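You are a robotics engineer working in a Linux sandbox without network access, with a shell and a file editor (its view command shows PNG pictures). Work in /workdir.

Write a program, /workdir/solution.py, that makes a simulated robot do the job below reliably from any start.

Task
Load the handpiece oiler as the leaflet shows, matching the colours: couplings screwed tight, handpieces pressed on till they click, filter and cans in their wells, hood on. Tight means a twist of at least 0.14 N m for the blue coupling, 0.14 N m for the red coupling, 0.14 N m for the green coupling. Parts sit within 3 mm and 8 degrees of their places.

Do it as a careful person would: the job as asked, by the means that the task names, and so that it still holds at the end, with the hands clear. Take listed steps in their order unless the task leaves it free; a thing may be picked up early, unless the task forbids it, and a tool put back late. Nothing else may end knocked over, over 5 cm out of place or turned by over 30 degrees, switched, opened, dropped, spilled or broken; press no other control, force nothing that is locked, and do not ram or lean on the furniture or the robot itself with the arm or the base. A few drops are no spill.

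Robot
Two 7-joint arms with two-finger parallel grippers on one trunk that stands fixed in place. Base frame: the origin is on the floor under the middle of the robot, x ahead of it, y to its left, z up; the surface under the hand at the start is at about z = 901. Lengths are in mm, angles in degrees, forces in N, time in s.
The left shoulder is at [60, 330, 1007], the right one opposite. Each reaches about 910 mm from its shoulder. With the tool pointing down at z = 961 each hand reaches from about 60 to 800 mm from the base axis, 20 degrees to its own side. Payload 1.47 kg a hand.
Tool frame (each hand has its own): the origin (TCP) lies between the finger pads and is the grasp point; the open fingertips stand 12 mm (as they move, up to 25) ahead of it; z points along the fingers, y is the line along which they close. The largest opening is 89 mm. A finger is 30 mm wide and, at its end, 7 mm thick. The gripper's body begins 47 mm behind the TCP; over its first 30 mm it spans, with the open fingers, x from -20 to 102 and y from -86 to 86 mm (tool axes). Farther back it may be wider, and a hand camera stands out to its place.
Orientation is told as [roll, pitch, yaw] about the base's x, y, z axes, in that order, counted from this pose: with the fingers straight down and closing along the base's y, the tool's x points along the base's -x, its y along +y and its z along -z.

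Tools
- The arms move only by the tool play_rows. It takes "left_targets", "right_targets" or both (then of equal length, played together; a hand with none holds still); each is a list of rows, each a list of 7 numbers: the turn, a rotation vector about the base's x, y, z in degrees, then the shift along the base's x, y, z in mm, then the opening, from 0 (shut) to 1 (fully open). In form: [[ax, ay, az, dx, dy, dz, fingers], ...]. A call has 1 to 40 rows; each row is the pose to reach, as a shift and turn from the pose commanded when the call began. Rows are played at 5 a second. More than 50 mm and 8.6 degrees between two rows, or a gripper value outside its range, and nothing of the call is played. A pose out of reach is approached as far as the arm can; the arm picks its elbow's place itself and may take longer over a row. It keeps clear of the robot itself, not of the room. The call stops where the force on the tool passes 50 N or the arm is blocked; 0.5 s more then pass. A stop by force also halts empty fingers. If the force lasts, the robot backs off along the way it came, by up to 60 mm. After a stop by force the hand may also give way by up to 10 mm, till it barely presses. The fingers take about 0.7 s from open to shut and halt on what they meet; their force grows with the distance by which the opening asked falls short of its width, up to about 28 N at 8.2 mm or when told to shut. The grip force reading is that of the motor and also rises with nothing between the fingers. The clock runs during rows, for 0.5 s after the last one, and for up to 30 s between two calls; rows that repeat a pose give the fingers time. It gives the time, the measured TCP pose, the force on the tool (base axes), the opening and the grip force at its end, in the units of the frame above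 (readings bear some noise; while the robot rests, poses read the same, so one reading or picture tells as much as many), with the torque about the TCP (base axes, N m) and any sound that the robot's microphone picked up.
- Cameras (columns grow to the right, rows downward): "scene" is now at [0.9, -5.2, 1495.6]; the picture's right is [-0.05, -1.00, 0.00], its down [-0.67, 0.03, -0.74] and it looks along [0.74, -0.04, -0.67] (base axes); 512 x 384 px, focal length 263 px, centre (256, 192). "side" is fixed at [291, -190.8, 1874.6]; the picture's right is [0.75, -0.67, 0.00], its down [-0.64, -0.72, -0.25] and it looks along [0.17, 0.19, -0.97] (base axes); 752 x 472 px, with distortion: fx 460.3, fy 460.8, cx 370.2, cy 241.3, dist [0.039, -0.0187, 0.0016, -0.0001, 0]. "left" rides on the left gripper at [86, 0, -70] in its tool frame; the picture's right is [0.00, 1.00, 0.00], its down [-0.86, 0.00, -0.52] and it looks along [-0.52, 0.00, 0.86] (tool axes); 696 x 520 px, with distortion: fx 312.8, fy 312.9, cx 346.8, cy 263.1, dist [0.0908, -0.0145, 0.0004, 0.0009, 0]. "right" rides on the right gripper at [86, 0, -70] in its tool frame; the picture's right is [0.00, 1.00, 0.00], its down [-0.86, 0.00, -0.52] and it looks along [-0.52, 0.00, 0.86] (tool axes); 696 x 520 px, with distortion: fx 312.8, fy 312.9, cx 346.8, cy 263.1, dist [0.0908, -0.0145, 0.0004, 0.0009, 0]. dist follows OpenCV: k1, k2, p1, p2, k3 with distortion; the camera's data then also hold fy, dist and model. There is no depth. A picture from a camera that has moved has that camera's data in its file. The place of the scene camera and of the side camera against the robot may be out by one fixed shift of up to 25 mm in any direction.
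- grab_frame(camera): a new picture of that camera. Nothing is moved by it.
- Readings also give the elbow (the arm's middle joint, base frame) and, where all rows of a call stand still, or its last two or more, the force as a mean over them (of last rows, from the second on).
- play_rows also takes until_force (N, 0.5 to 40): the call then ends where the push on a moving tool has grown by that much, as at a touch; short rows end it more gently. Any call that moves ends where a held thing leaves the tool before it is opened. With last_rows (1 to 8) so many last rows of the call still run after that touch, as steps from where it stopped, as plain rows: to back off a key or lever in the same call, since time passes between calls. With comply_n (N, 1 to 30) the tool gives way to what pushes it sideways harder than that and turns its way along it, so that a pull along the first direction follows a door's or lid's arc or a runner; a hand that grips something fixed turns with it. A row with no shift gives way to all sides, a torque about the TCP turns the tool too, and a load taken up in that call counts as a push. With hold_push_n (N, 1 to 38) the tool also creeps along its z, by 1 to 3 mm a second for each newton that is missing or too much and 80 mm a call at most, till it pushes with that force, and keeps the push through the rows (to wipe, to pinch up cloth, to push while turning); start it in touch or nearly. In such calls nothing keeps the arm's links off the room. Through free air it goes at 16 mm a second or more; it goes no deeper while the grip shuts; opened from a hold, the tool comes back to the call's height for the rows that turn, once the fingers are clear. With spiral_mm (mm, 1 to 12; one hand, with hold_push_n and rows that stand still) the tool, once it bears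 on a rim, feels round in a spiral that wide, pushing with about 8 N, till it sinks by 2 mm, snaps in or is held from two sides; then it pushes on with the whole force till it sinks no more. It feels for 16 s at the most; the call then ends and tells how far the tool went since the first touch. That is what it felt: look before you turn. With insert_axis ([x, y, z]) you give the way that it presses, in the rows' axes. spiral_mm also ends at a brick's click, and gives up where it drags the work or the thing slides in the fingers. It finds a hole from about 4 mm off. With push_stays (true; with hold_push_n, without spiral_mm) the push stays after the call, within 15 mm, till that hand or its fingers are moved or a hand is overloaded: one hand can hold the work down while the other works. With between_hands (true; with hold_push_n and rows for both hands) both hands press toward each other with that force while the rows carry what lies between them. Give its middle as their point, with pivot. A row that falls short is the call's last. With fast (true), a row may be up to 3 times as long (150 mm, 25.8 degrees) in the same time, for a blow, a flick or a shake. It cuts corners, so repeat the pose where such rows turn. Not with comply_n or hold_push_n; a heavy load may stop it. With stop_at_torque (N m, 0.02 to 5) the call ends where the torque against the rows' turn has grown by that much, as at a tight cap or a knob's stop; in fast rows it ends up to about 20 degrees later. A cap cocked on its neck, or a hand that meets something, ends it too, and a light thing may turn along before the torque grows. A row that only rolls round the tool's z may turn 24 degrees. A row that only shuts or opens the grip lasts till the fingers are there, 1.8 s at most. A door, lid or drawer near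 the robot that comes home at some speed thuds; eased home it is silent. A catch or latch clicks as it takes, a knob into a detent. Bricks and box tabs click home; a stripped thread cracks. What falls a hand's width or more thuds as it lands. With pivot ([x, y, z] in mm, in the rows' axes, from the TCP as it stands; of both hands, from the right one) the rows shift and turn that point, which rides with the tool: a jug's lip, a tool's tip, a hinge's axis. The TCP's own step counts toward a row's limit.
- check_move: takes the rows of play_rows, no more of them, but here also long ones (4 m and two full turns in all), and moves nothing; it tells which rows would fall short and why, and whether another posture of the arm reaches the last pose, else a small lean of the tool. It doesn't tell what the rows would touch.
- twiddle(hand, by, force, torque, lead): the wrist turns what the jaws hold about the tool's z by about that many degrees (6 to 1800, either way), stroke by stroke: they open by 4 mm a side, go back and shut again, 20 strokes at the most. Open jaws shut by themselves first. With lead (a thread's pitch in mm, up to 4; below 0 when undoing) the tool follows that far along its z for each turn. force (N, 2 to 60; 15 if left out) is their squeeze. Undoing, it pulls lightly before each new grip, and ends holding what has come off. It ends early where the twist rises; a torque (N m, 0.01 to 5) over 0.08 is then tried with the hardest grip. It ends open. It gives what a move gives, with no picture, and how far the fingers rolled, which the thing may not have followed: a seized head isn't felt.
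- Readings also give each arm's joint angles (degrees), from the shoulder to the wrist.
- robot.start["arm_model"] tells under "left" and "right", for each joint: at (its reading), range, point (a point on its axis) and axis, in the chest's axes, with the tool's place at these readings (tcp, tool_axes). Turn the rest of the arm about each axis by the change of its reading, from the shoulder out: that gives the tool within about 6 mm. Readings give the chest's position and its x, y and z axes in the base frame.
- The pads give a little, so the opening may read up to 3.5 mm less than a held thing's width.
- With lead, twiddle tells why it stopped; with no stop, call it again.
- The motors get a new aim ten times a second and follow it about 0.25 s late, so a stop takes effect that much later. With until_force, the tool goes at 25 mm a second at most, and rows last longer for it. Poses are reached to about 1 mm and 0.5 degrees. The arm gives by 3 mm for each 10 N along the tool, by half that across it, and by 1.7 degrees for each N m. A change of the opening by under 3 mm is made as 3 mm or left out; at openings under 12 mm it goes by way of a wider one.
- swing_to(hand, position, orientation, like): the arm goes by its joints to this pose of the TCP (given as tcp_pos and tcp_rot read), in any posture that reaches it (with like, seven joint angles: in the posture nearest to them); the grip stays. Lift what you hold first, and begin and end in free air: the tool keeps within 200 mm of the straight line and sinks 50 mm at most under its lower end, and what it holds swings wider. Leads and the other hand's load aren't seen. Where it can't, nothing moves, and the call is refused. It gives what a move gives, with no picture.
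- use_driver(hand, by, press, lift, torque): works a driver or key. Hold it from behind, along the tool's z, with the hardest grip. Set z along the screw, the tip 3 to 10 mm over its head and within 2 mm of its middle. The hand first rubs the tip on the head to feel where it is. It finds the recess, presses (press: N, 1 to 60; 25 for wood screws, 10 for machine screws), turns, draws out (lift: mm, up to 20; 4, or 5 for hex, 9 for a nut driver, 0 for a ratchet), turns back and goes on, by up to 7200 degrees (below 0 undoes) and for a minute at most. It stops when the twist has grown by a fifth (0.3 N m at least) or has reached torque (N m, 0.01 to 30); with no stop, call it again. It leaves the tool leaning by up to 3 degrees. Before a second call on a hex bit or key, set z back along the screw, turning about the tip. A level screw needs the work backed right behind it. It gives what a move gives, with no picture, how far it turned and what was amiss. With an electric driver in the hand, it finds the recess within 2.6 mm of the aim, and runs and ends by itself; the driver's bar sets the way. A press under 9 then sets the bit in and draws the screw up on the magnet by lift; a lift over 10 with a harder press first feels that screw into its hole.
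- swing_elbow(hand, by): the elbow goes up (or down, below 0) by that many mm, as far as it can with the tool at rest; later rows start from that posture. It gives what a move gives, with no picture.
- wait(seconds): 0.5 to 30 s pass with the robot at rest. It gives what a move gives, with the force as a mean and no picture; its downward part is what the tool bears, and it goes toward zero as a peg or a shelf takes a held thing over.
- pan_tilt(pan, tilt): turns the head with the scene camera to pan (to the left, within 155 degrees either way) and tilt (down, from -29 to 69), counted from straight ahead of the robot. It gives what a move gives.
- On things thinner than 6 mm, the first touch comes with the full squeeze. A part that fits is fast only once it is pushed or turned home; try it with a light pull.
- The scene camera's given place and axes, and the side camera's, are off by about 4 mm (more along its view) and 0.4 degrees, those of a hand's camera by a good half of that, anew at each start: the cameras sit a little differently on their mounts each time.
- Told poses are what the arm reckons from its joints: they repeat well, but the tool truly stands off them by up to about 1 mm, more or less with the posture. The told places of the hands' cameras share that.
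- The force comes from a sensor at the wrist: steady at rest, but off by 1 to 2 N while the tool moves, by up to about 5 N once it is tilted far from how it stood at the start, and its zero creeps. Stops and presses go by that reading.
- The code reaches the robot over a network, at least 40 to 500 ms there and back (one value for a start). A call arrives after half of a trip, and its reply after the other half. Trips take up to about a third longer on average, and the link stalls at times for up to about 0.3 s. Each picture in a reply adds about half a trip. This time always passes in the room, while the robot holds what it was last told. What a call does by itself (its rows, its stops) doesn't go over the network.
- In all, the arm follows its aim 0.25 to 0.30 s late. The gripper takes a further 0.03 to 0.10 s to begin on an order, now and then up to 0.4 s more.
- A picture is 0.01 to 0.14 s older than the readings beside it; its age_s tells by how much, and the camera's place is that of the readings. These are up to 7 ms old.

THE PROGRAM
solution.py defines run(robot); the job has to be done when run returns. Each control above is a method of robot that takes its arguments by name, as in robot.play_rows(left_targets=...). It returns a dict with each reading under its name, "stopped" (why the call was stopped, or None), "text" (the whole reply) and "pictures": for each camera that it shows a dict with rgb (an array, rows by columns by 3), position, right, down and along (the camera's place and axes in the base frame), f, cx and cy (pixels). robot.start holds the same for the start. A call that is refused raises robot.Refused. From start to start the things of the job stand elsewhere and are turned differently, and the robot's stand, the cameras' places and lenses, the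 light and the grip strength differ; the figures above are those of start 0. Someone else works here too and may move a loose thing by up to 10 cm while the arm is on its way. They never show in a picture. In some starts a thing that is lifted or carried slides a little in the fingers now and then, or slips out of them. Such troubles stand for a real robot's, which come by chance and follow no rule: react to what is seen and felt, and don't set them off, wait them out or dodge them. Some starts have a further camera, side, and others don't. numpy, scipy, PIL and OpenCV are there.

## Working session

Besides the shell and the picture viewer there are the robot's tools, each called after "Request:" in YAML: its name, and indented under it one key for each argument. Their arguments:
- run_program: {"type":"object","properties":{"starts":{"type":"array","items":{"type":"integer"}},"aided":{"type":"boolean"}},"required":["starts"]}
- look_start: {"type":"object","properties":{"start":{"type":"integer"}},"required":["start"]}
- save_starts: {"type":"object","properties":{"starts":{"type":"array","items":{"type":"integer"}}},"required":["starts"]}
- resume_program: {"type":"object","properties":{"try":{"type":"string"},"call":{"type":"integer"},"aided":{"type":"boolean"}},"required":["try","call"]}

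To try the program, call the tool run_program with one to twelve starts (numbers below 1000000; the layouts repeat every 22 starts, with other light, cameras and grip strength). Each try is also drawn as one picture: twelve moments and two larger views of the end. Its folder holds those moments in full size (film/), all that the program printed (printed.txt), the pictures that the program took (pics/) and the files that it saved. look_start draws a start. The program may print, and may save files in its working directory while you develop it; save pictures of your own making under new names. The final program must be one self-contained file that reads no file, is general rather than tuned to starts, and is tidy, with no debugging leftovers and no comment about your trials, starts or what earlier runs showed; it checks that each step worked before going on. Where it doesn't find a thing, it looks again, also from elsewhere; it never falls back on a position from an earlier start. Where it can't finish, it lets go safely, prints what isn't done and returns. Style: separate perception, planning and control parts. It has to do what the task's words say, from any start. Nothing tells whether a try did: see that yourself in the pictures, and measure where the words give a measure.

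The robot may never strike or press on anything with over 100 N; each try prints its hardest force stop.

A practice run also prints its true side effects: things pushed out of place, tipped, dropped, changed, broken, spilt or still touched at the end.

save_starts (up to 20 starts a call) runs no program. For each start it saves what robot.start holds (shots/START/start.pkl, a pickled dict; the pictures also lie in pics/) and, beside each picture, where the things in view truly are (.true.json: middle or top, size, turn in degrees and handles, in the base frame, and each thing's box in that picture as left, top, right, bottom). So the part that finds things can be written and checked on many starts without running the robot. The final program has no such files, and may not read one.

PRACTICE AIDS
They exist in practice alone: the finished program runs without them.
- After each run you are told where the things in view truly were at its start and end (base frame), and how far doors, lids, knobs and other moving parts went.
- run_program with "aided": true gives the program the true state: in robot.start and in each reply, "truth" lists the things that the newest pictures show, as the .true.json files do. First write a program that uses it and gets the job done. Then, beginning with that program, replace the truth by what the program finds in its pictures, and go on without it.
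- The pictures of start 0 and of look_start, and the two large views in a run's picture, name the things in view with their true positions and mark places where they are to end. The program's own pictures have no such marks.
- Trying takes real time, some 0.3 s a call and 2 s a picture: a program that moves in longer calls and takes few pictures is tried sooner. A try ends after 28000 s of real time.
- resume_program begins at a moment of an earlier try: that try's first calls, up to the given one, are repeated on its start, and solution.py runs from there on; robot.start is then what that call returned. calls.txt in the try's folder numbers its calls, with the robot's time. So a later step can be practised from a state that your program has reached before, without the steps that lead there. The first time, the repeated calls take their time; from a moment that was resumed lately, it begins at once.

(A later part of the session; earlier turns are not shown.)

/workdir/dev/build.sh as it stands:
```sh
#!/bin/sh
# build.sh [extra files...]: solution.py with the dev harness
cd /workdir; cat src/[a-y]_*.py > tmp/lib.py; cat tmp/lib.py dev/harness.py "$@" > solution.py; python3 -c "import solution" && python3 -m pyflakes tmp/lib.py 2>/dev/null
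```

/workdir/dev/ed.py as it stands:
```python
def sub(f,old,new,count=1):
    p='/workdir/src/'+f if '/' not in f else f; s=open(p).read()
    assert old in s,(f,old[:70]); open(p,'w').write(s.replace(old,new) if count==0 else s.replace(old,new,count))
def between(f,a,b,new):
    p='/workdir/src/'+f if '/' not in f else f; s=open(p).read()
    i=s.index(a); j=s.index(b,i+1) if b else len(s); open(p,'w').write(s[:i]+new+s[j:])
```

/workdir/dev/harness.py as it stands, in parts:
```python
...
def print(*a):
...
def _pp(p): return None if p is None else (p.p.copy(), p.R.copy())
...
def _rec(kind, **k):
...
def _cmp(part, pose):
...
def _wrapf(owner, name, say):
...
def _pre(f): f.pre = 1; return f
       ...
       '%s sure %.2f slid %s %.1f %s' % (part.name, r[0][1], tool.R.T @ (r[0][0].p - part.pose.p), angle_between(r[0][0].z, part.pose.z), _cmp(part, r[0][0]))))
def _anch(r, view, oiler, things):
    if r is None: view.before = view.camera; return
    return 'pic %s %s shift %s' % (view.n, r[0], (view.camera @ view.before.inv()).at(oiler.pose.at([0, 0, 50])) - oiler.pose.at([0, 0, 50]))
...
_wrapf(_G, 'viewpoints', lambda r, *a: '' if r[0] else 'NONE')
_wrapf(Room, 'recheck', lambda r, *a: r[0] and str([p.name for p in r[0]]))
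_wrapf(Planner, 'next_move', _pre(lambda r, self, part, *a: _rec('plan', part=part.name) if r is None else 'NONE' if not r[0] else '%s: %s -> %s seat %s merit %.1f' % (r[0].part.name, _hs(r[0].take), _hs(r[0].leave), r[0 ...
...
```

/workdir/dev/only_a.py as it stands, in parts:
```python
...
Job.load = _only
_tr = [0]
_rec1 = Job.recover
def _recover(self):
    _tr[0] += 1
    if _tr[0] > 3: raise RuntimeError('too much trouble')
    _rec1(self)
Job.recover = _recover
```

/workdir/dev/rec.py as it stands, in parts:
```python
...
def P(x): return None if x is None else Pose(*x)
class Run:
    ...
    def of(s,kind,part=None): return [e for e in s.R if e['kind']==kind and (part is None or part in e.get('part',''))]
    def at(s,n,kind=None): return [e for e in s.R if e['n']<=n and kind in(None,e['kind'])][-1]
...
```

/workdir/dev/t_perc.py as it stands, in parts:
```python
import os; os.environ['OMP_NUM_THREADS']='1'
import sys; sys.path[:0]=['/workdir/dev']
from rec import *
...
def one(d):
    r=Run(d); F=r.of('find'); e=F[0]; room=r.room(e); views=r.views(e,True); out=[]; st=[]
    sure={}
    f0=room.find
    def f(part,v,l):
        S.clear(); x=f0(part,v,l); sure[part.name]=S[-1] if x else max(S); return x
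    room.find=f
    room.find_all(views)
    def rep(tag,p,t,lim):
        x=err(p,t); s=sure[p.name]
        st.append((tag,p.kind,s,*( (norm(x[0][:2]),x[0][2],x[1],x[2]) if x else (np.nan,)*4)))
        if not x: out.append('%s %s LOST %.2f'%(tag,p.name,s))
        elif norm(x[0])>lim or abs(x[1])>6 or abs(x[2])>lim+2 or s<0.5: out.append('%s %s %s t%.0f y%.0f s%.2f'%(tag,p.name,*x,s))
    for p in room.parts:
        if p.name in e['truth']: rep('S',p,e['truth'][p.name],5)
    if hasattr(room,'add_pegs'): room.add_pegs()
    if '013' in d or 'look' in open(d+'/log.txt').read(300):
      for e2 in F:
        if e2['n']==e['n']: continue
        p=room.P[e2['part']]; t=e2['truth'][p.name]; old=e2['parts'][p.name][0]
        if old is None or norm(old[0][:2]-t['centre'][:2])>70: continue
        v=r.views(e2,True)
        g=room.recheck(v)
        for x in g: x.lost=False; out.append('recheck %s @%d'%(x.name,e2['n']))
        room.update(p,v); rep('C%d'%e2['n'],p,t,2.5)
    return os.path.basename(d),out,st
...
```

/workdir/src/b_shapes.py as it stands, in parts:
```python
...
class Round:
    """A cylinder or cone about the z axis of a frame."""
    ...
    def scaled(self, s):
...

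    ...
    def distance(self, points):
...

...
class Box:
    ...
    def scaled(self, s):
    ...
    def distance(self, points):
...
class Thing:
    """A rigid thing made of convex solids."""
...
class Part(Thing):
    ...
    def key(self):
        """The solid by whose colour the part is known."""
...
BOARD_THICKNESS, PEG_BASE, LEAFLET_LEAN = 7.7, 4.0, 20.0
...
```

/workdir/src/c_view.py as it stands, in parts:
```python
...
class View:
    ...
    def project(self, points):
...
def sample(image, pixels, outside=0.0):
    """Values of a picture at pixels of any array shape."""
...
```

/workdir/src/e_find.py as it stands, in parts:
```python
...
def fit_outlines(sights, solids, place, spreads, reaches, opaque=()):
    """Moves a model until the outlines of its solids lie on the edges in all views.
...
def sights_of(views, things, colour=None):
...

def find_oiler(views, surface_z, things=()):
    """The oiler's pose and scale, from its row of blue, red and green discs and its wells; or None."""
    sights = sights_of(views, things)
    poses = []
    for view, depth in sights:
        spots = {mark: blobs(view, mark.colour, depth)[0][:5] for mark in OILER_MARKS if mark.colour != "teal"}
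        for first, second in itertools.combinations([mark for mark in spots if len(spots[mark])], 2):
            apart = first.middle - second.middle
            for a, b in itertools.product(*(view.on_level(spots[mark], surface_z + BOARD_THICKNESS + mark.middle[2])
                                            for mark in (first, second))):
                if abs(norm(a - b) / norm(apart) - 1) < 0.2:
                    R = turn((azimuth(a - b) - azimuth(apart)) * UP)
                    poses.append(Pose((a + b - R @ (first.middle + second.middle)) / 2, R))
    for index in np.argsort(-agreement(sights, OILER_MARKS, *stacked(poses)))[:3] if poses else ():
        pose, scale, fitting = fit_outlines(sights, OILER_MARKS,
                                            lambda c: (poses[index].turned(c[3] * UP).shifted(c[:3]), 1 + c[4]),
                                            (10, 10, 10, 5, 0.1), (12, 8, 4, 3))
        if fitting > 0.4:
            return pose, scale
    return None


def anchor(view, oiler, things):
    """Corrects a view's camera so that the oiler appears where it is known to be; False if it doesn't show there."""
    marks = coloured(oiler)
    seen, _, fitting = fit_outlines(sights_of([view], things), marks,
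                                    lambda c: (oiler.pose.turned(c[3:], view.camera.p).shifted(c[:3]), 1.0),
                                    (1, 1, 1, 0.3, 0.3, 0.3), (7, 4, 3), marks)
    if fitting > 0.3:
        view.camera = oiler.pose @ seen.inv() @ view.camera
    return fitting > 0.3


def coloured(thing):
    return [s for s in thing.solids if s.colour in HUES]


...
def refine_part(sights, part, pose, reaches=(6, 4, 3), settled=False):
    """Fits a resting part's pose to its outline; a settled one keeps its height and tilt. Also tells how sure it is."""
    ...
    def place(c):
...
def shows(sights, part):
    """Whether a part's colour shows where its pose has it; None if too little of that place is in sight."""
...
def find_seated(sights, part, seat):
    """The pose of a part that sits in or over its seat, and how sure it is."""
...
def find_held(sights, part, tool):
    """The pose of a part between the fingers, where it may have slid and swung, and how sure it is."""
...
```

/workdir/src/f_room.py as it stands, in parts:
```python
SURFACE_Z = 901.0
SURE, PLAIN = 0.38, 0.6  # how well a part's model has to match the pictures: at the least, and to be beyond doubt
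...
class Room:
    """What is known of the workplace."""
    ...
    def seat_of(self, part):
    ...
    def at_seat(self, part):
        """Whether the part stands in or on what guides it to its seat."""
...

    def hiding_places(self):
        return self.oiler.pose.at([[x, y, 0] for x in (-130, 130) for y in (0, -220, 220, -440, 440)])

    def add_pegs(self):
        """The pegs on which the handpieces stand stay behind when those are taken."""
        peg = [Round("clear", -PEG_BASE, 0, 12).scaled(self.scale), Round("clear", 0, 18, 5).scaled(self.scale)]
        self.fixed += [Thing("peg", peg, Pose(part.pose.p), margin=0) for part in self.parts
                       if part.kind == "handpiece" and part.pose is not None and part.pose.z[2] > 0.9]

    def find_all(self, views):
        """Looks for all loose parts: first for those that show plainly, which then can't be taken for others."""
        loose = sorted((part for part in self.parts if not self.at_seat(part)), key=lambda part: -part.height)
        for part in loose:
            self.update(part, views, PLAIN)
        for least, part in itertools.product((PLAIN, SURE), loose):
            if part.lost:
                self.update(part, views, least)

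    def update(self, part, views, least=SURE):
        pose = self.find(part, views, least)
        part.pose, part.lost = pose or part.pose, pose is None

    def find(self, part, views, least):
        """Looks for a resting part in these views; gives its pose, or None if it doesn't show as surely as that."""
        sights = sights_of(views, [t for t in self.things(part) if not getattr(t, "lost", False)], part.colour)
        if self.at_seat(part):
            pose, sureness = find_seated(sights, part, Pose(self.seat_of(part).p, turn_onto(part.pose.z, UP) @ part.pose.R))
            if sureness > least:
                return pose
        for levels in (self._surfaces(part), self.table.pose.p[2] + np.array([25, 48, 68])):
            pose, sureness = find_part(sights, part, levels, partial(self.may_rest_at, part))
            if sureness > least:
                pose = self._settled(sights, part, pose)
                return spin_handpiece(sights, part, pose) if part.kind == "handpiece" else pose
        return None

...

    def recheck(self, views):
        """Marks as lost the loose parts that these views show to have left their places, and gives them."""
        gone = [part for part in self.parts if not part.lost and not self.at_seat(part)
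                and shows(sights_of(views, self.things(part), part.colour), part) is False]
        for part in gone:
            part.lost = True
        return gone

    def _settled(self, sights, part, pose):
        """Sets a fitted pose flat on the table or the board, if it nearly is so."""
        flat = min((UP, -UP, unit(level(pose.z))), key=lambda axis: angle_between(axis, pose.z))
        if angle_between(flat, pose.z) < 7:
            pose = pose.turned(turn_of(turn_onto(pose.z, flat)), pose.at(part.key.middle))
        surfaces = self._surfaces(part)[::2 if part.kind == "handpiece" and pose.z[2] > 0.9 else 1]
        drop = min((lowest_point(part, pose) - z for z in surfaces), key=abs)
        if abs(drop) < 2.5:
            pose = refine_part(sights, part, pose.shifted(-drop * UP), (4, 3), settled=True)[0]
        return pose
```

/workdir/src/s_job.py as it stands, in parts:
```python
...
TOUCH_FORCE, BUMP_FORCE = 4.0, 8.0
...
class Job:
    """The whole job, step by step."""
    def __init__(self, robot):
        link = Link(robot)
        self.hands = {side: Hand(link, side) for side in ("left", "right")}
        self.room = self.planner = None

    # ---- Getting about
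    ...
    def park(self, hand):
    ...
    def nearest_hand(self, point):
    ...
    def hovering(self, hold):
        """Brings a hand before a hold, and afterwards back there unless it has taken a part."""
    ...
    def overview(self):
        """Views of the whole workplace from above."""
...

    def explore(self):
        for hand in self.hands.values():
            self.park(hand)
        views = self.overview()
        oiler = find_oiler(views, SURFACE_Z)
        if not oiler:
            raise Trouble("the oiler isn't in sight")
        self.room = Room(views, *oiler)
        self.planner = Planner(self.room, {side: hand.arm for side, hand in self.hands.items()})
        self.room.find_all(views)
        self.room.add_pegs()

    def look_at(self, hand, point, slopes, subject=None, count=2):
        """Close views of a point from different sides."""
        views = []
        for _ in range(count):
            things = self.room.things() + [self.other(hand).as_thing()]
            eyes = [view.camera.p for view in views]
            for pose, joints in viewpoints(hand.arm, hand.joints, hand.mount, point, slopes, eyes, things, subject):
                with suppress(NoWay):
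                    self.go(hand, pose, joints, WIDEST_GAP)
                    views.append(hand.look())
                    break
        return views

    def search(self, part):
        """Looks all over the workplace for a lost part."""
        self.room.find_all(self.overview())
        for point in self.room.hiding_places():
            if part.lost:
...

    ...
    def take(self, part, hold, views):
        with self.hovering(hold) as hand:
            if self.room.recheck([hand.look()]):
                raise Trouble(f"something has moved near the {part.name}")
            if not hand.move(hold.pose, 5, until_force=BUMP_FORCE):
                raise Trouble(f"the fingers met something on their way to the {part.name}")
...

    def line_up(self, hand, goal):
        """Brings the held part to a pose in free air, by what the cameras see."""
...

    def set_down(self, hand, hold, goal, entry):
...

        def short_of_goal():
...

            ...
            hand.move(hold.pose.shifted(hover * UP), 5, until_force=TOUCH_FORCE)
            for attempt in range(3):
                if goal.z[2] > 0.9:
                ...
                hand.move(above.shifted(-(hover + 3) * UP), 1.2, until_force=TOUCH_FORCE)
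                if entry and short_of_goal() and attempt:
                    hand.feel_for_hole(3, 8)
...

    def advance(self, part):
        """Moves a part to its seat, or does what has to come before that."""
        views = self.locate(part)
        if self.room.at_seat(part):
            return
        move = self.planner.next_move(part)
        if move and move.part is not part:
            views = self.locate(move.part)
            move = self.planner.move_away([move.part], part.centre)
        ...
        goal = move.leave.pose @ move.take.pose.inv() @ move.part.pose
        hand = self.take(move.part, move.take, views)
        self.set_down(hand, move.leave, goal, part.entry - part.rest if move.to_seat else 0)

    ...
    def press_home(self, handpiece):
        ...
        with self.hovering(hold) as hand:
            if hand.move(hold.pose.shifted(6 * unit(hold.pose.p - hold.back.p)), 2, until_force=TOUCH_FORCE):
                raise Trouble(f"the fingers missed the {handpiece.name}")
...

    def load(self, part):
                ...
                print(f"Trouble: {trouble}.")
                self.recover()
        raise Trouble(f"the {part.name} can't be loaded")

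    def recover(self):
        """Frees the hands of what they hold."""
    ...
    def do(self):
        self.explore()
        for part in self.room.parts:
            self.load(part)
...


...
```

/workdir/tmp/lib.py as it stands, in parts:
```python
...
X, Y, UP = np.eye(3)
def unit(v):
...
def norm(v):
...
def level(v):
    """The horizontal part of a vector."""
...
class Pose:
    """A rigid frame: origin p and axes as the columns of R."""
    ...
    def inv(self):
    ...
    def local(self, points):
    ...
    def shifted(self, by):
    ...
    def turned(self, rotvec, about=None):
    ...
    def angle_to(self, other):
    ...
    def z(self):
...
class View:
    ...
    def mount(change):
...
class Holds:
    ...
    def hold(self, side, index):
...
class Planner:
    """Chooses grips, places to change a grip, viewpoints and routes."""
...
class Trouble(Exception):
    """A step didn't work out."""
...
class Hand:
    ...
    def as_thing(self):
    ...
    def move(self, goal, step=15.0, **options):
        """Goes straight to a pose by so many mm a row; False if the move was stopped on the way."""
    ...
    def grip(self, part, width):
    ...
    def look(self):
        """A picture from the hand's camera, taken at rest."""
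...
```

View /workdir/tmp/m.png

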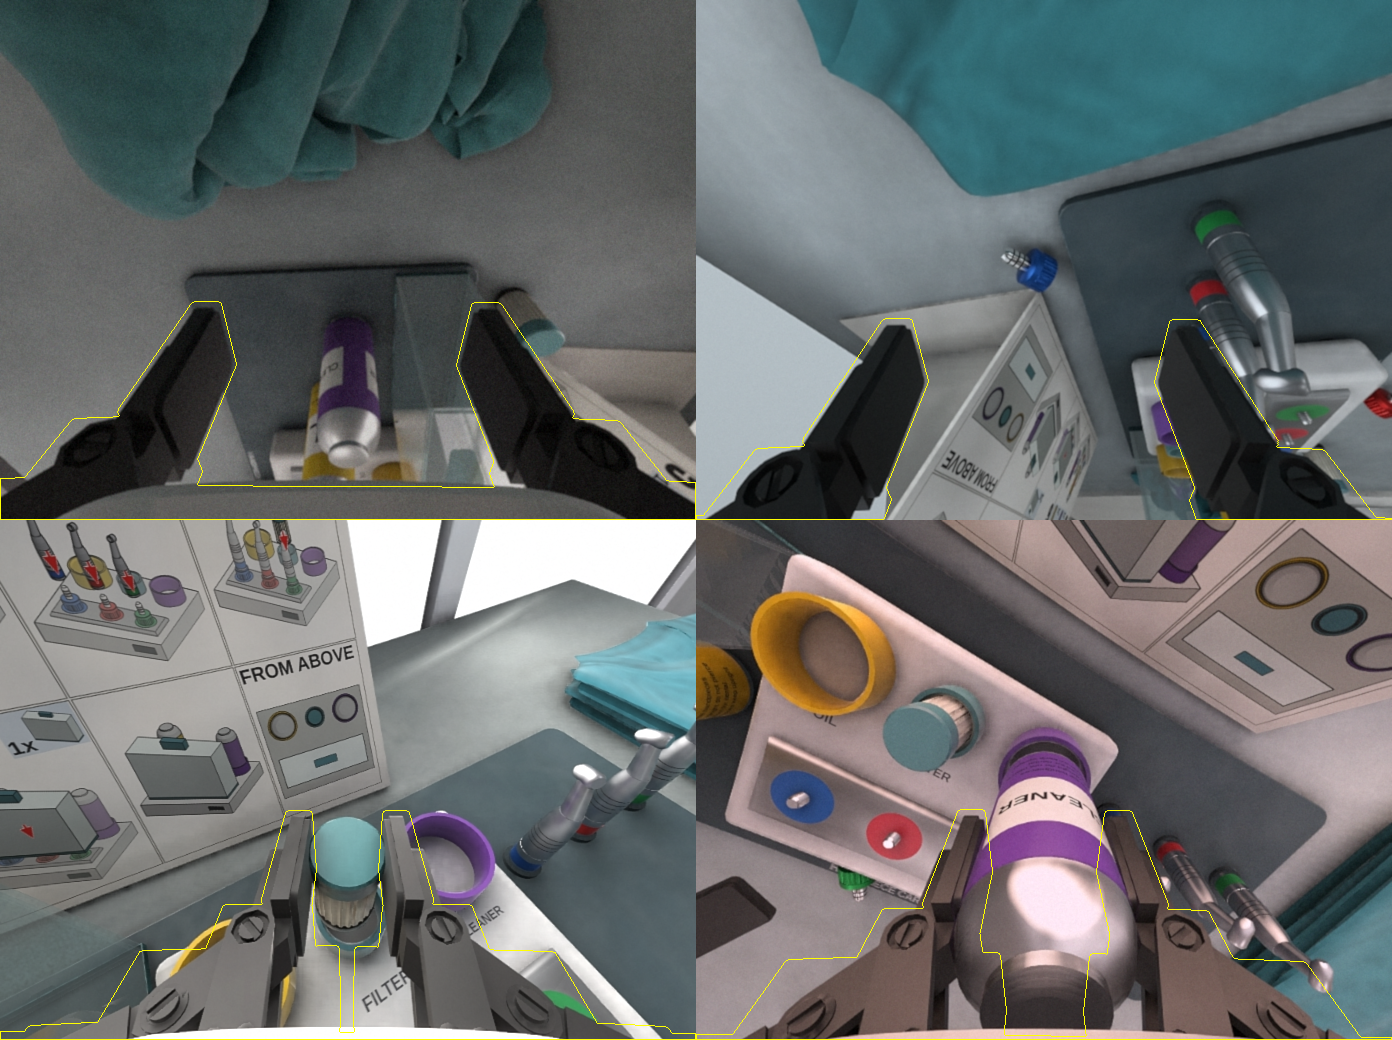

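```bash
cd /workdir && python3 - <<'E'
import sys; sys.path[:0]=['/workdir/dev']
from ed import *
between('f_room.py','    def hiding_places(','    def add_pegs(','''    def hiding_places(self, views):
        """Places to look at that cover the table, first those of which these views show the least."""
        cells = self.board.pose.at([[x, y, 15] for x in range(-375, 226, 25) for y in range(-500, 501, 25)])
        cells = cells[np.min([t.distance(cells) for t in self.things()], 0) > 5]
        seen = sum(sample(depth, view.project(cells)) > np.linalg.norm(cells - view.camera.p, axis=1)
                   for view, depth in self.sights(views))
        doubt = 1 / (0.2 + seen) ** 2
        apart = np.linalg.norm(cells - cells[:, None], axis=2)
        while doubt.any():
            best = ((apart < 70) @ doubt).argmax()
            doubt[apart[best] < 180] = 0
            yield cells[best]

    def sights(self, views, subject=None, also=()):
        """The views, each with how far it sees past the things other than the subject."""
        things = [t for t in self.things(subject) if not getattr(t, "lost", False)]
        return sights_of(views, things + list(also), getattr(subject, "colour", None))

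    def move_oiler(self, pose):
        for part in self.parts:
            if self.at_seat(part):
                part.pose = pose @ self.oiler.pose.inv() @ part.pose
        self.oiler.pose = pose

''')
between('f_room.py','    def add_pegs(','    def update(','''    def add_pegs(self):
        """The pegs on which the handpieces stand stay behind when those are taken."""
        peg = [Round("clear", -PEG_BASE, 0, 12).scaled(self.scale), Round("clear", 0, 18, 5).scaled(self.scale)]
        self.fixed += [Thing("peg", peg, Pose(part.pose.p), margin=0) for part in self.parts
                       if part.kind == "handpiece" and part.pose is not None and part.pose.z[2] > 0.9]

    def lost(self):
        return [part for part in self.parts if part.lost]

    def find_lost(self, views):
        """Looks for the lost parts: first for those that show plainly, which then can't be taken for others."""
        for least in (PLAIN, PLAIN, SURE):
            for part in sorted(self.lost(), key=lambda part: -part.height):
                self.update(part, views, least)

''')
sub('f_room.py','''sights_of(views, [t for t in self.things(part) if not getattr(t, "lost", False)], part.colour)''','self.sights(views, part)')
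between('f_room.py','    def recheck(','    def _settled(','''    def loose(self):
        return [part for part in self.parts if not part.lost and not self.at_seat(part)]

    def moved(self, views):
        """The loose parts that these views show to have left their places."""
        return [part for part in self.loose() if shows(self.sights(views, part), part) is False]

''')
between('e_find.py','def anchor(','def coloured(','''def anchor(sight, oiler):
    """Corrects a view's camera so that the oiler appears where it is known to be; False if it doesn't show there."""
    view, marks = sight[0], coloured(oiler)
    seen, _, fitting = fit_outlines([sight], marks,
                                    lambda c: (oiler.pose.turned(c[3:], view.camera.p).shifted(c[:3]), 1.0),
                                    (1, 1, 1, 0.3, 0.3, 0.3), (9, 4, 3), marks)
    if fitting > 0.3:
        view.camera = oiler.pose @ seen.inv() @ view.camera
    return fitting > 0.3


''')
sub('e_find.py','''def find_oiler(views, surface_z, things=()):''','''def find_oiler(sights, surface_z):''')
sub('e_find.py','''    sights = sights_of(views, things)
    poses = []''','''    poses = []''')
between('s_job.py','    def explore(self):','    def look_at(','''    def survey(self):
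        """Finds the oiler and the loose parts, wherever they are by now."""
        room, views = self.room, self.overview()
        oiler = find_oiler(room.sights(views, room.oiler) if room else sights_of(views, []), SURFACE_Z)
        if not (oiler or room):
            raise Trouble("the oiler isn't in sight")
        if not room:
            self.room = Room(views, *oiler)
            self.planner = Planner(self.room, {side: hand.arm for side, hand in self.hands.items()})
        elif oiler:
            room.move_oiler(oiler[0])
        for part in self.room.loose():
            part.lost = True
        self.room.find_lost(views)
        for point in self.room.hiding_places(views):
            if self.room.lost():
                self.room.find_lost(self.look_at(self.nearest_hand(point), point, (10, 50)))
        if not room:
            self.room.add_pegs()

''')
between('s_job.py','    def search(self','    def line_up(','''    def anchor(self, views, also=()):
        """Corrects these views' cameras by the oiler, so that what they show is measured against it."""
        if not sum(anchor(sight, self.room.oiler) for sight in self.room.sights(views, self.room.oiler, also)):
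            raise Trouble("the oiler isn't where it was")

    def check_others(self, views, part):
        """Makes sure that the parts round this one have not been moved. Each raises the alarm once at one place."""
        for other in self.room.moved(views):
            if other is not part and not any(norm(other.centre - place) < 10 for place in self.alarms):
                self.alarms.append(other.centre)
                raise Trouble(f"the {other.name} isn't where it was")

    def locate(self, part):
        """Measures a resting part's pose from close by."""
        if part.lost:
            self.room.mistaken.clear()
            raise Trouble(f"the {part.name} is nowhere in sight")
        seated = self.room.at_seat(part)
        upright_band = isinstance(part.key, Band) and part.pose.z[2] > 0.8
        slopes = (42, 65) if seated else (35, 60) if upright_band else (20, 52)
        views = self.look_at(self.nearest_hand(part.centre), part.centre, slopes, part)
        if seated:
            self.anchor(views)
        self.room.update(part, views)
        if part.lost:
            self.room.mistaken.append((part, part.centre))
            raise Trouble(f"the {part.name} isn't where it was")
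        self.check_others(views, part)

    def locate_load(self, hand):
        """Measures how a hand holds its part, with its own camera and the other hand's."""
        part, arm = hand.load, [hand.as_thing()]
        views, own = self.look_at(self.other(hand), part.pose.at(8 * UP), (40, 70), part), hand.look()
        if self.room.oiler.distance(part.pose.p) < 60:
            for sight in self.room.sights(views, self.room.oiler, arm) + self.room.sights([own], self.room.oiler):
                anchor(sight, self.room.oiler)
        tool = own.camera @ hand.mount.inv()
        part.pose = part.pose.shifted(-tool.local(part.pose.at(part.height / 2 * UP))[1] * tool.y)
        pose, sureness = find_held(self.room.sights(views, part, arm) + self.room.sights([own], part), part, tool)
        if sureness < SURE:
            raise Trouble(f"the {part.name} can't be made out between the fingers")
        part.pose, hand.load_in_tool = pose, hand.pose.inv() @ pose

    def corrected(self, hand, pose):
        """A pose at the oiler as this hand has to aim for it, by where its own camera sees the oiler from here."""
        view = hand.look()
        told = view.camera
        self.anchor([view])
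        return Pose((told @ view.camera.inv()).at(pose.p), pose.R)

    # ---- Moving parts

    def take(self, part, hold):
        with self.hovering(hold) as hand:
            views = [hand.look()]
            shift = self.room.shift_of(part, views)
            if shift is None:
                raise Trouble(f"the {part.name} isn't where it was")
            self.check_others(views, part)
            part.pose = part.pose.shifted(shift)
            if not hand.move(hold.pose.shifted(shift), 5, until_force=BUMP_FORCE):
                raise Trouble(f"the fingers met something on their way to the {part.name}")
            hand.grip(part, hold.width)
        if not hand.move(hand.aim.shifted(hold.lifted.p - hold.pose.p), 6):
            raise Trouble(f"the {part.name} doesn't come free")
        return hand

''')
sub('f_room.py','    def _settled(','''    def shift_of(self, part, views):
        """The small, level shift by which these views correct a part's pose; None if it has left its place."""
        sights = self.sights(views, part)
        if shows(sights, part) is None:
            return np.zeros(3)
        pose, sureness = refine_part(sights, part, part.pose, (9, 4, 3), settled=True)
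        shift = level(pose.at(part.key.middle) - part.pose.at(part.key.middle))
        return shift if sureness > SURE and norm(shift) < 6 and pose.angle_to(part.pose) < 12 else None

    def _settled(''')
sub('s_job.py','self.room = self.planner = None','self.room = self.planner = None\n        self.alarms = []  # places from which parts seemed to have gone')
sub('s_job.py','''            for attempt in range(3):''','''            for _ in range(3):''')
sub('s_job.py','if entry and short_of_goal() and attempt:','if entry and short_of_goal():')
sub('s_job.py','''        views = self.locate(part)
        if self.room.at_seat(part):
            return
''','''        self.locate(part)
        if self.room.at_seat(part):
            return
''')
sub('s_job.py','views = self.locate(move.part)','self.locate(move.part)')
sub('s_job.py','self.take(move.part, move.take, views)','self.take(move.part, move.take)')
sub('s_job.py','''        with self.hovering(hold) as hand:
            for _ in range(2400 // stroke):
                if not hand.move(hold.pose, 5,''','''        with self.hovering(hold) as hand:
            start = self.corrected(hand, hold.pose)
            for _ in range(2400 // stroke):
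                if not hand.move(start, 5,''')
sub('s_job.py','''            if hand.move(hold.pose.shifted(6 * unit(hold.pose.p - hold.back.p)), 2, until_force=TOUCH_FORCE):''','''            crown = self.corrected(hand, hold.pose)
            if hand.move(crown.shifted(6 * unit(hold.pose.p - hold.back.p)), 2, until_force=TOUCH_FORCE):''')
sub('s_job.py','''                self.recover()
        raise''','''                self.recover()
                self.survey()
        raise''')
sub('s_job.py','''        self.explore()
''','''        for hand in self.hands.values():
            self.park(hand)
        self.survey()
''')
H='/workdir/dev/harness.py'
sub(H,'''def _anch(r, view, oiler, things):
''','''def _anch(r, sight, oiler):
    view = sight[0]
''')
sub(H,"_wrapf(Room, 'recheck', lambda r, *a: r[0] and str([p.name for p in r[0]]))","_wrapf(Room, 'moved', lambda r, *a: r[0] and str([p.name for p in r[0]]))\n_wrapf(Room, 'shift_of', _pre(lambda r, self, part, views: _rec('shift', part=part.name, views=[(v.n, _pp(v.camera)) for v in views]) if r is None else '%s %s' % (r[0], _cmp(part, part.pose.shifted(0 if r[0] is None else r[0])))))")
sub('/workdir/dev/t_perc.py','room.find_all(views)','room.find_lost(views)')
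sub('/workdir/dev/t_perc.py','room.recheck(v)','room.moved(v)')
open('/workdir/dev/limit.py','w').write('''_tr = [0]
_rec1 = Job.recover
def _recover(self):
    _tr[0] += 1
    if _tr[0] > 3: raise RuntimeError('too much trouble')
    _rec1(self)
Job.recover = _recover
''')
E
sh dev/build.sh dev/limit.py; cat > tmp/a.py <<'E'
import sys; sys.path[:0]=['/workdir/dev']
from rec import *
for run,n in(('012_start13',132),('012_start5',144),('012_start14',132),('012_start3',168)):
    r=Run(run); e=r.at(n+1,'find'); room=r.room(e); p=room.P[e['part']]; v=r.views(e)
    pose,s=find_seated(room.sights(v,p),p,Pose(room.seat_of(p).p)); print(run,p.name,s,pose.p-room.seat_of(p).p,e['truth'][p.name]['foot_top_z'][0]-room.seat_of(p).p[2])
r=Run('013_start2'); e=r.of('find')[0]; room=r.room(e); v=r.views(e,True); room.find_lost(v); print(np.array(list(room.hiding_places(v)))[:,:2].round().tolist(), e['truth']['mist filter'])
E
python3 tmp/a.py
```

```text
012_start13 cleaner can 0.5666070984595497 [0.  0.1 1.1] -0.21065543914914997
012_start5 cleaner can 0.5189221038097649 [-0.2  0.2  0.7] 0.5087455439505675
012_start14 cleaner can 0.4997625881477763 [-0.1  0.5  0.8] 2.1022804269015296
012_start3 cleaner can 0.5743190587500955 [-0.6 -0.1  1. ] 0.7711831876795259
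[[261.0, 502.0], [255.0, 151.0], [746.0, 328.0], [270.0, -124.0], [285.0, -398.0], [436.0, 511.0], [784.0, 555.0], [372.0, 307.0], [475.0, -213.0], [696.0, -126.0], [482.0, 113.0], [733.0, 102.0], [859.0, -367.0], [546.0, 317.0], [412.0, -441.0]] {'name': 'mist filter', 'centre': [749.0, 343.0, 919.0], 'size': [29.0, 29.0, 54.0], 'yaw': 116.0, 'tilt': 0, 'foot_top_z': [892.0, 946.0], 'n': 27}
```

```bash
cd /workdir && python3 - <<'E'
import sys; sys.path[:0]=['/workdir/dev']
from ed import *
sub('f_room.py','doubt = 1 / (0.2 + seen) ** 2','doubt = 1 / ((0.2 + seen) * (30 + self.board.distance(cells))) ** 2')
E
sh dev/build.sh dev/limit.py
```

```text
(no output)
```

Request:
run_program:
  starts: [0,1,4,5,7,8,9,13]
  aided: true

```text
start 0: the program ran to its end; ended at 747 s after 375 calls; force stops 0; side effects: none; picture: runs/014_start0/film.png
truly, at the start (base frame, mm): oil can middle [602.0, 87.0, 963.0], turned -95.0 degrees; cleaner can middle [447.0, 62.0, 955.0], turned 175.0 degrees; mist filter middle [515.0, 195.0, 935.0], turned -177.0 degrees; splash hood middle [700.0, 134.0, 978.0], turned -95.0 degrees; blue coupling middle [438.0, -26.0, 913.0], turned -79.0 degrees; blue-ringed handpiece middle [626.0, -210.0, 958.0], turned -120.0 degrees; red coupling middle [438.0, -249.0, 918.0], turned 139.0 degrees; red-ringed handpiece middle [622.0, -269.0, 958.0], turned -95.0 degrees; green coupling middle [456.0, -328.0, 921.0], turned 170.0 degrees; green-ringed handpiece middle [617.0, -329.0, 958.0], turned -70.0 degrees; handpiece oiler middle [603.0, -65.0, 938.0], turned -95.0 degrees; handpiece board middle [598.0, -65.0, 916.0], turned -95.0 degrees
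truly, at the end (base frame, mm): oil can middle [602.0, 87.0, 963.0], turned -95.0 degrees; cleaner can middle [447.0, 62.0, 955.0], turned 175.0 degrees; mist filter middle [515.0, 195.0, 935.0], turned -177.0 degrees; splash hood middle [700.0, 134.0, 978.0], turned -95.0 degrees; blue coupling middle [572.0, -9.0, 967.0], turned -28.0 degrees; blue-ringed handpiece middle [626.0, -210.0, 958.0], turned -120.0 degrees; red coupling middle [438.0, -249.0, 918.0], turned 139.0 degrees; red-ringed handpiece middle [622.0, -269.0, 958.0], turned -95.0 degrees; green coupling middle [456.0, -326.0, 921.0], turned 89.0 degrees; green-ringed handpiece middle [617.0, -329.0, 958.0], turned -70.0 degrees; handpiece oiler middle [603.0, -66.0, 938.0], turned -95.0 degrees; handpiece board middle [598.0, -65.0, 916.0], turned -95.0 degrees; rumpled scrub top middle [628.0, 416.0, 945.0], its own corners (two of the hem, then the upper outer ends) [[629.0, 322.0, 905.0], [610.0, 428.0, 903.0], [750.0, 325.0, 913.0], [563.0, 352.0, 902.0]], the middle of its top edge [669.0, 523.0, 906.0], 12% lying open; folded scrub top middle [586.0, -545.0, 930.0]; folded scrub top middle [580.0, -539.0, 911.0]; leaflet middle [865.0, -25.0, 1031.0], turned -95.0 degrees

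start 1: the program ran to its end; ended at 590 s after 306 calls; force stops 0; side effects: none; picture: runs/014_start1/film.png
truly, at the start (base frame, mm): oil can middle [519.0, 198.0, 956.0], turned -118.0 degrees; cleaner can middle [471.0, -38.0, 956.0], turned 134.0 degrees; mist filter middle [431.0, 96.0, 921.0], turned 134.0 degrees; splash hood middle [673.0, 196.0, 972.0], turned -88.0 degrees; blue coupling middle [402.0, -287.0, 907.0], turned -113.0 degrees; blue-ringed handpiece middle [640.0, -165.0, 951.0], turned -113.0 degrees; red coupling middle [728.0, -275.0, 914.0], turned 77.0 degrees; red-ringed handpiece middle [643.0, -226.0, 951.0], turned -88.0 degrees; green coupling middle [495.0, -173.0, 914.0], turned 43.0 degrees; green-ringed handpiece middle [645.0, -287.0, 951.0], turned -63.0 degrees; handpiece oiler middle [597.0, -20.0, 931.0], turned -88.0 degrees; handpiece board middle [591.0, -21.0, 908.0], turned -88.0 degrees
truly, at the end (base frame, mm): oil can middle [519.0, 198.0, 956.0], turned -118.0 degrees; cleaner can middle [471.0, -38.0, 956.0], turned 134.0 degrees; mist filter middle [429.0, 97.0, 921.0], turned 135.0 degrees; splash hood middle [673.0, 196.0, 972.0], turned -88.0 degrees; blue coupling middle [559.0, 32.0, 961.0], turned 162.0 degrees; blue-ringed handpiece middle [640.0, -165.0, 951.0], turned -113.0 degrees; red coupling middle [725.0, -274.0, 914.0], turned 168.0 degrees; red-ringed handpiece middle [643.0, -226.0, 951.0], turned -88.0 degrees; green coupling middle [494.0, -171.0, 914.0], turned 132.0 degrees; green-ringed handpiece middle [645.0, -287.0, 951.0], turned -63.0 degrees; rumpled scrub top middle [562.0, 460.0, 938.0], its own corners (two of the hem, then the upper outer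 ends) [[575.0, 367.0, 898.0], [543.0, 470.0, 896.0], [695.0, 386.0, 906.0], [506.0, 389.0, 895.0]], the middle of its top edge [590.0, 572.0, 899.0], 12% lying open; handpiece oiler middle [597.0, -20.0, 931.0], turned -87.0 degrees; handpiece board middle [591.0, -21.0, 908.0], turned -88.0 degrees; leaflet middle [857.0, -70.0, 1025.0], turned -87.0 degrees; folded scrub top middle [638.0, -499.0, 923.0]; folded scrub top middle [632.0, -493.0, 904.0]

start 4: the program ran to its end; ended at 641 s after 288 calls; force stops 0; side effects: none; picture: runs/014_start4/film.png
truly, at the start (base frame, mm): oil can middle [601.0, 78.0, 961.0], turned 50.0 degrees; cleaner can middle [657.0, 155.0, 961.0], turned -2.0 degrees; mist filter middle [580.0, 184.0, 932.0], turned 25.0 degrees; splash hood middle [748.0, 122.0, 978.0], turned -92.0 degrees; blue coupling middle [556.0, -335.0, 918.0], turned -110.0 degrees; blue-ringed handpiece middle [689.0, -230.0, 956.0], turned -117.0 degrees; red coupling middle [574.0, -238.0, 918.0], turned -108.0 degrees; red-ringed handpiece middle [686.0, -290.0, 956.0], turned -92.0 degrees; green coupling middle [474.0, -180.0, 910.0], turned -18.0 degrees; green-ringed handpiece middle [684.0, -351.0, 956.0], turned -67.0 degrees; rumpled scrub top middle [666.0, 398.0, 941.0], its own corners (two of the hem, then the upper outer ends) [[671.0, 304.0, 901.0], [648.0, 409.0, 899.0], [792.0, 312.0, 909.0], [604.0, 331.0, 899.0]], the middle of its top edge [703.0, 507.0, 902.0], 12% lying open; folded scrub top middle [662.0, -564.0, 926.0]; folded scrub top middle [655.0, -558.0, 907.0]
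truly, at the end (base frame, mm): oil can middle [601.0, 78.0, 961.0], turned 50.0 degrees; cleaner can middle [657.0, 155.0, 961.0], turned -2.0 degrees; mist filter middle [580.0, 184.0, 932.0], turned 25.0 degrees; splash hood middle [748.0, 122.0, 978.0], turned -92.0 degrees; blue coupling middle [625.0, -26.0, 966.0], turned -17.0 degrees; blue-ringed handpiece middle [689.0, -230.0, 956.0], turned -117.0 degrees; red coupling middle [577.0, -239.0, 917.0], turned -20.0 degrees; red-ringed handpiece middle [686.0, -290.0, 956.0], turned -92.0 degrees; green coupling middle [474.0, -180.0, 910.0], turned -18.0 degrees; green-ringed handpiece middle [684.0, -351.0, 956.0], turned -67.0 degrees

start 5: the program ran to its end; ended at 1306 s after 689 calls; force stops 0; side effects: none; picture: runs/014_start5/film.png
truly, at the start (base frame, mm): oil can middle [594.0, 173.0, 977.0], turned -92.0 degrees; cleaner can middle [372.0, 146.0, 931.0], turned -86.0 degrees; mist filter middle [544.0, 303.0, 946.0], turned -89.0 degrees; splash hood middle [675.0, 230.0, 994.0], turned 82.0 degrees; blue coupling middle [438.0, -195.0, 923.0], turned -24.0 degrees; blue-ringed handpiece middle [635.0, -123.0, 970.0], turned -117.0 degrees; red coupling middle [506.0, -178.0, 930.0], turned 143.0 degrees; red-ringed handpiece middle [633.0, -183.0, 970.0], turned -92.0 degrees; green coupling middle [485.0, 36.0, 930.0], turned -160.0 degrees; green-ringed handpiece middle [631.0, -242.0, 970.0], turned -67.0 degrees; handpiece oiler middle [603.0, 20.0, 949.0], turned -92.0 degrees; handpiece board middle [597.0, 20.0, 923.0], turned -92.0 degrees
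truly, at the end (base frame, mm): oil can middle [594.0, 173.0, 977.0], turned -92.0 degrees; cleaner can middle [372.0, 146.0, 931.0], turned -86.0 degrees; mist filter middle [544.0, 303.0, 946.0], turned -89.0 degrees; splash hood middle [675.0, 230.0, 994.0], turned 82.0 degrees; blue coupling middle [565.0, 81.0, 982.0], turned 163.0 degrees; blue-ringed handpiece middle [569.0, 81.0, 1030.0], turned -93.0 degrees; red coupling middle [563.0, 21.0, 982.0], turned 107.0 degrees; red-ringed handpiece middle [633.0, -183.0, 970.0], turned -92.0 degrees; green coupling middle [562.0, -39.0, 982.0], turned 107.0 degrees; green-ringed handpiece middle [631.0, -242.0, 970.0], turned -67.0 degrees; folded scrub top middle [610.0, -460.0, 937.0]; folded scrub top middle [604.0, -454.0, 918.0]; rumpled scrub top middle [603.0, 502.0, 953.0], its own corners (two of the hem, then the upper outer ends) [[609.0, 408.0, 913.0], [585.0, 513.0, 911.0], [730.0, 418.0, 921.0], [542.0, 435.0, 910.0]], the middle of its top edge [639.0, 612.0, 914.0], 12% lying open

start 7: the program ran to its end; ended at 578 s after 293 calls; force stops 0; side effects: none; picture: runs/014_start7/film.png
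truly, at the start (base frame, mm): oil can middle [649.0, 108.0, 964.0], turned 14.0 degrees; cleaner can middle [487.0, 209.0, 956.0], turned 141.0 degrees; mist filter middle [468.0, -125.0, 914.0], turned -93.0 degrees; splash hood middle [730.0, 140.0, 980.0], turned -92.0 degrees; blue coupling middle [513.0, -344.0, 920.0], turned 156.0 degrees; blue-ringed handpiece middle [673.0, -213.0, 958.0], turned -117.0 degrees; red coupling middle [479.0, -59.0, 912.0], turned 65.0 degrees; red-ringed handpiece middle [671.0, -274.0, 958.0], turned -92.0 degrees; green coupling middle [525.0, -3.0, 920.0], turned 27.0 degrees; green-ringed handpiece middle [669.0, -334.0, 958.0], turned -67.0 degrees; handpiece oiler middle [643.0, -67.0, 938.0], turned -92.0 degrees; handpiece board middle [637.0, -67.0, 913.0], turned -92.0 degrees
truly, at the end (base frame, mm): oil can middle [649.0, 108.0, 964.0], turned 14.0 degrees; cleaner can middle [487.0, 209.0, 956.0], turned 141.0 degrees; mist filter middle [468.0, -125.0, 914.0], turned -93.0 degrees; splash hood middle [730.0, 140.0, 980.0], turned -92.0 degrees; blue coupling middle [607.0, -9.0, 969.0], turned -44.0 degrees; blue-ringed handpiece middle [673.0, -213.0, 958.0], turned -117.0 degrees; red coupling middle [479.0, -59.0, 912.0], turned 65.0 degrees; red-ringed handpiece middle [671.0, -274.0, 958.0], turned -92.0 degrees; green coupling middle [527.0, -5.0, 920.0], turned -62.0 degrees; green-ringed handpiece middle [669.0, -334.0, 958.0], turned -67.0 degrees; handpiece oiler middle [643.0, -67.0, 938.0], turned -92.0 degrees; rumpled scrub top middle [645.0, 414.0, 943.0], its own corners (two of the hem, then the upper outer ends) [[650.0, 320.0, 903.0], [626.0, 426.0, 901.0], [771.0, 330.0, 911.0],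 [583.0, 347.0, 900.0]], the middle of its top edge [680.0, 524.0, 904.0], 12% lying open; handpiece board middle [637.0, -67.0, 913.0], turned -92.0 degrees; folded scrub top middle [648.0, -548.0, 927.0]; leaflet middle [899.0, -125.0, 1026.0], turned -91.0 degrees; folded scrub top middle [642.0, -542.0, 908.0]

start 8: the program ran to its end; ended at 1662 s after 783 calls; force stops 0; side effects: none; picture: runs/014_start8/film.png
truly, at the start (base frame, mm): oil can middle [650.0, 244.0, 956.0], turned 31.0 degrees; cleaner can middle [637.0, 360.0, 956.0], turned 101.0 degrees; mist filter middle [475.0, 282.0, 907.0], turned 85.0 degrees; splash hood middle [742.0, 260.0, 972.0], turned -95.0 degrees; blue coupling middle [499.0, 84.0, 913.0], turned 47.0 degrees; blue-ringed handpiece middle [660.0, -99.0, 950.0], turned -120.0 degrees; red coupling middle [488.0, -207.0, 913.0], turned -26.0 degrees; red-ringed handpiece middle [655.0, -162.0, 950.0], turned -95.0 degrees; green coupling middle [551.0, -194.0, 913.0], turned 25.0 degrees; green-ringed handpiece middle [649.0, -224.0, 950.0], turned -70.0 degrees; handpiece oiler middle [637.0, 52.0, 930.0], turned -95.0 degrees; handpiece board middle [632.0, 53.0, 907.0], turned -95.0 degrees; folded scrub top middle [614.0, -427.0, 921.0]; folded scrub top middle [608.0, -421.0, 902.0]
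truly, at the end (base frame, mm): oil can middle [650.0, 244.0, 956.0], turned 31.0 degrees; cleaner can middle [637.0, 360.0, 956.0], turned 101.0 degrees; mist filter middle [475.0, 282.0, 907.0], turned 85.0 degrees; splash hood middle [742.0, 260.0, 972.0], turned -95.0 degrees; blue coupling middle [606.0, 111.0, 961.0], turned -146.0 degrees; blue-ringed handpiece middle [609.0, 114.0, 1006.0], turned -43.0 degrees; red coupling middle [601.0, 56.0, 961.0], turned -153.0 degrees; red-ringed handpiece middle [655.0, -162.0, 950.0], turned -95.0 degrees; green coupling middle [596.0, 0.0, 961.0], turned -172.0 degrees; green-ringed handpiece middle [649.0, -224.0, 950.0], turned -70.0 degrees; handpiece oiler middle [638.0, 52.0, 930.0], turned -95.0 degrees; handpiece board middle [632.0, 53.0, 907.0], turned -95.0 degrees; rumpled scrub top middle [668.0, 533.0, 936.0], its own corners (two of the hem, then the upper outer ends) [[668.0, 439.0, 896.0], [650.0, 546.0, 894.0], [789.0, 441.0, 905.0], [602.0, 470.0, 894.0]], the middle of its top edge [710.0, 641.0, 898.0], 12% lying open; leaflet middle [889.0, 28.0, 1019.0], turned -98.0 degrees; folded scrub top middle [614.0, -427.0, 921.0]; folded scrub top middle [608.0, -421.0, 902.0]

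start 9: the program ran to its end; ended at 977 s after 483 calls; force stops 0; side effects: none; picture: runs/014_start9/film.png
truly, at the start (base frame, mm): oil can middle [621.0, 48.0, 973.0], turned -79.0 degrees; cleaner can middle [681.0, 109.0, 973.0], turned 42.0 degrees; mist filter middle [605.0, 158.0, 942.0], turned 16.0 degrees; splash hood middle [771.0, 61.0, 990.0], turned -104.0 degrees; blue coupling middle [468.0, -255.0, 926.0], turned -158.0 degrees; blue-ringed handpiece middle [644.0, -257.0, 966.0], turned -129.0 degrees; red coupling middle [514.0, 5.0, 918.0], turned 11.0 degrees; red-ringed handpiece middle [630.0, -313.0, 966.0], turned -104.0 degrees; green coupling middle [425.0, -341.0, 918.0], turned -44.0 degrees; green-ringed handpiece middle [615.0, -368.0, 966.0], turned -79.0 degrees; handpiece oiler middle [644.0, -114.0, 945.0], turned -104.0 degrees
truly, at the end (base frame, mm): oil can middle [621.0, 48.0, 973.0], turned -79.0 degrees; cleaner can middle [682.0, 108.0, 973.0], turned 42.0 degrees; mist filter middle [605.0, 158.0, 942.0], turned 16.0 degrees; splash hood middle [771.0, 61.0, 990.0], turned -104.0 degrees; blue coupling middle [621.0, -46.0, 978.0], turned 172.0 degrees; blue-ringed handpiece middle [354.0, -59.0, 955.0], turned -71.0 degrees; red coupling middle [606.0, -104.0, 978.0], turned 136.0 degrees; red-ringed handpiece middle [630.0, -313.0, 966.0], turned -104.0 degrees; green coupling middle [591.0, -163.0, 978.0], turned 153.0 degrees; green-ringed handpiece middle [615.0, -368.0, 966.0], turned -79.0 degrees; handpiece oiler middle [644.0, -114.0, 945.0], turned -104.0 degrees; handpiece board middle [639.0, -113.0, 918.0], turned -104.0 degrees

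start 13: the program ran to its end; ended at 1032 s after 530 calls; force stops 0; side effects: oiler red handpiece is still touched; picture: runs/014_start13/film.png
truly, at the start (base frame, mm): oil can middle [662.0, 41.0, 975.0], turned -100.0 degrees; cleaner can middle [577.0, 193.0, 975.0], turned -28.0 degrees; mist filter middle [508.0, 137.0, 925.0], turned 80.0 degrees; splash hood middle [768.0, 76.0, 991.0], turned -100.0 degrees; blue coupling middle [505.0, -232.0, 930.0], turned -125.0 degrees; blue-ringed handpiece middle [661.0, -255.0, 969.0], turned -125.0 degrees; red coupling middle [473.0, -358.0, 930.0], turned -28.0 degrees; red-ringed handpiece middle [651.0, -313.0, 969.0], turned -100.0 degrees; green coupling middle [526.0, -369.0, 930.0], turned 164.0 degrees; green-ringed handpiece middle [640.0, -370.0, 969.0], turned -75.0 degrees; rumpled scrub top middle [721.0, 367.0, 953.0], its own corners (two of the hem, then the upper outer ends) [[712.0, 273.0, 913.0], [704.0, 381.0, 911.0], [834.0, 265.0, 921.0], [650.0, 309.0, 911.0]], the middle of its top edge [772.0, 470.0, 914.0], 12% lying open; folded scrub top middle [585.0, -586.0, 938.0]; folded scrub top middle [580.0, -579.0, 919.0]
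truly, at the end (base frame, mm): oil can middle [663.0, 41.0, 975.0], turned -100.0 degrees; cleaner can middle [578.0, 193.0, 975.0], turned -28.0 degrees; mist filter middle [508.0, 137.0, 925.0], turned 80.0 degrees; splash hood middle [769.0, 77.0, 991.0], turned -100.0 degrees; blue coupling middle [623.0, -46.0, 980.0], turned -30.0 degrees; blue-ringed handpiece middle [627.0, -47.0, 1026.0], turned -96.0 degrees; red coupling middle [613.0, -103.0, 980.0], turned -45.0 degrees; red-ringed handpiece middle [616.0, -105.0, 1026.0], turned -131.0 degrees; green coupling middle [603.0, -159.0, 980.0], turned 39.0 degrees; green-ringed handpiece middle [641.0, -370.0, 969.0], turned -75.0 degrees; handpiece oiler middle [650.0, -109.0, 948.0], turned -100.0 degrees; handpiece board middle [644.0, -108.0, 924.0], turned -100.0 degrees; leaflet middle [913.0, -67.0, 1033.0], turned -105.0 degrees
```

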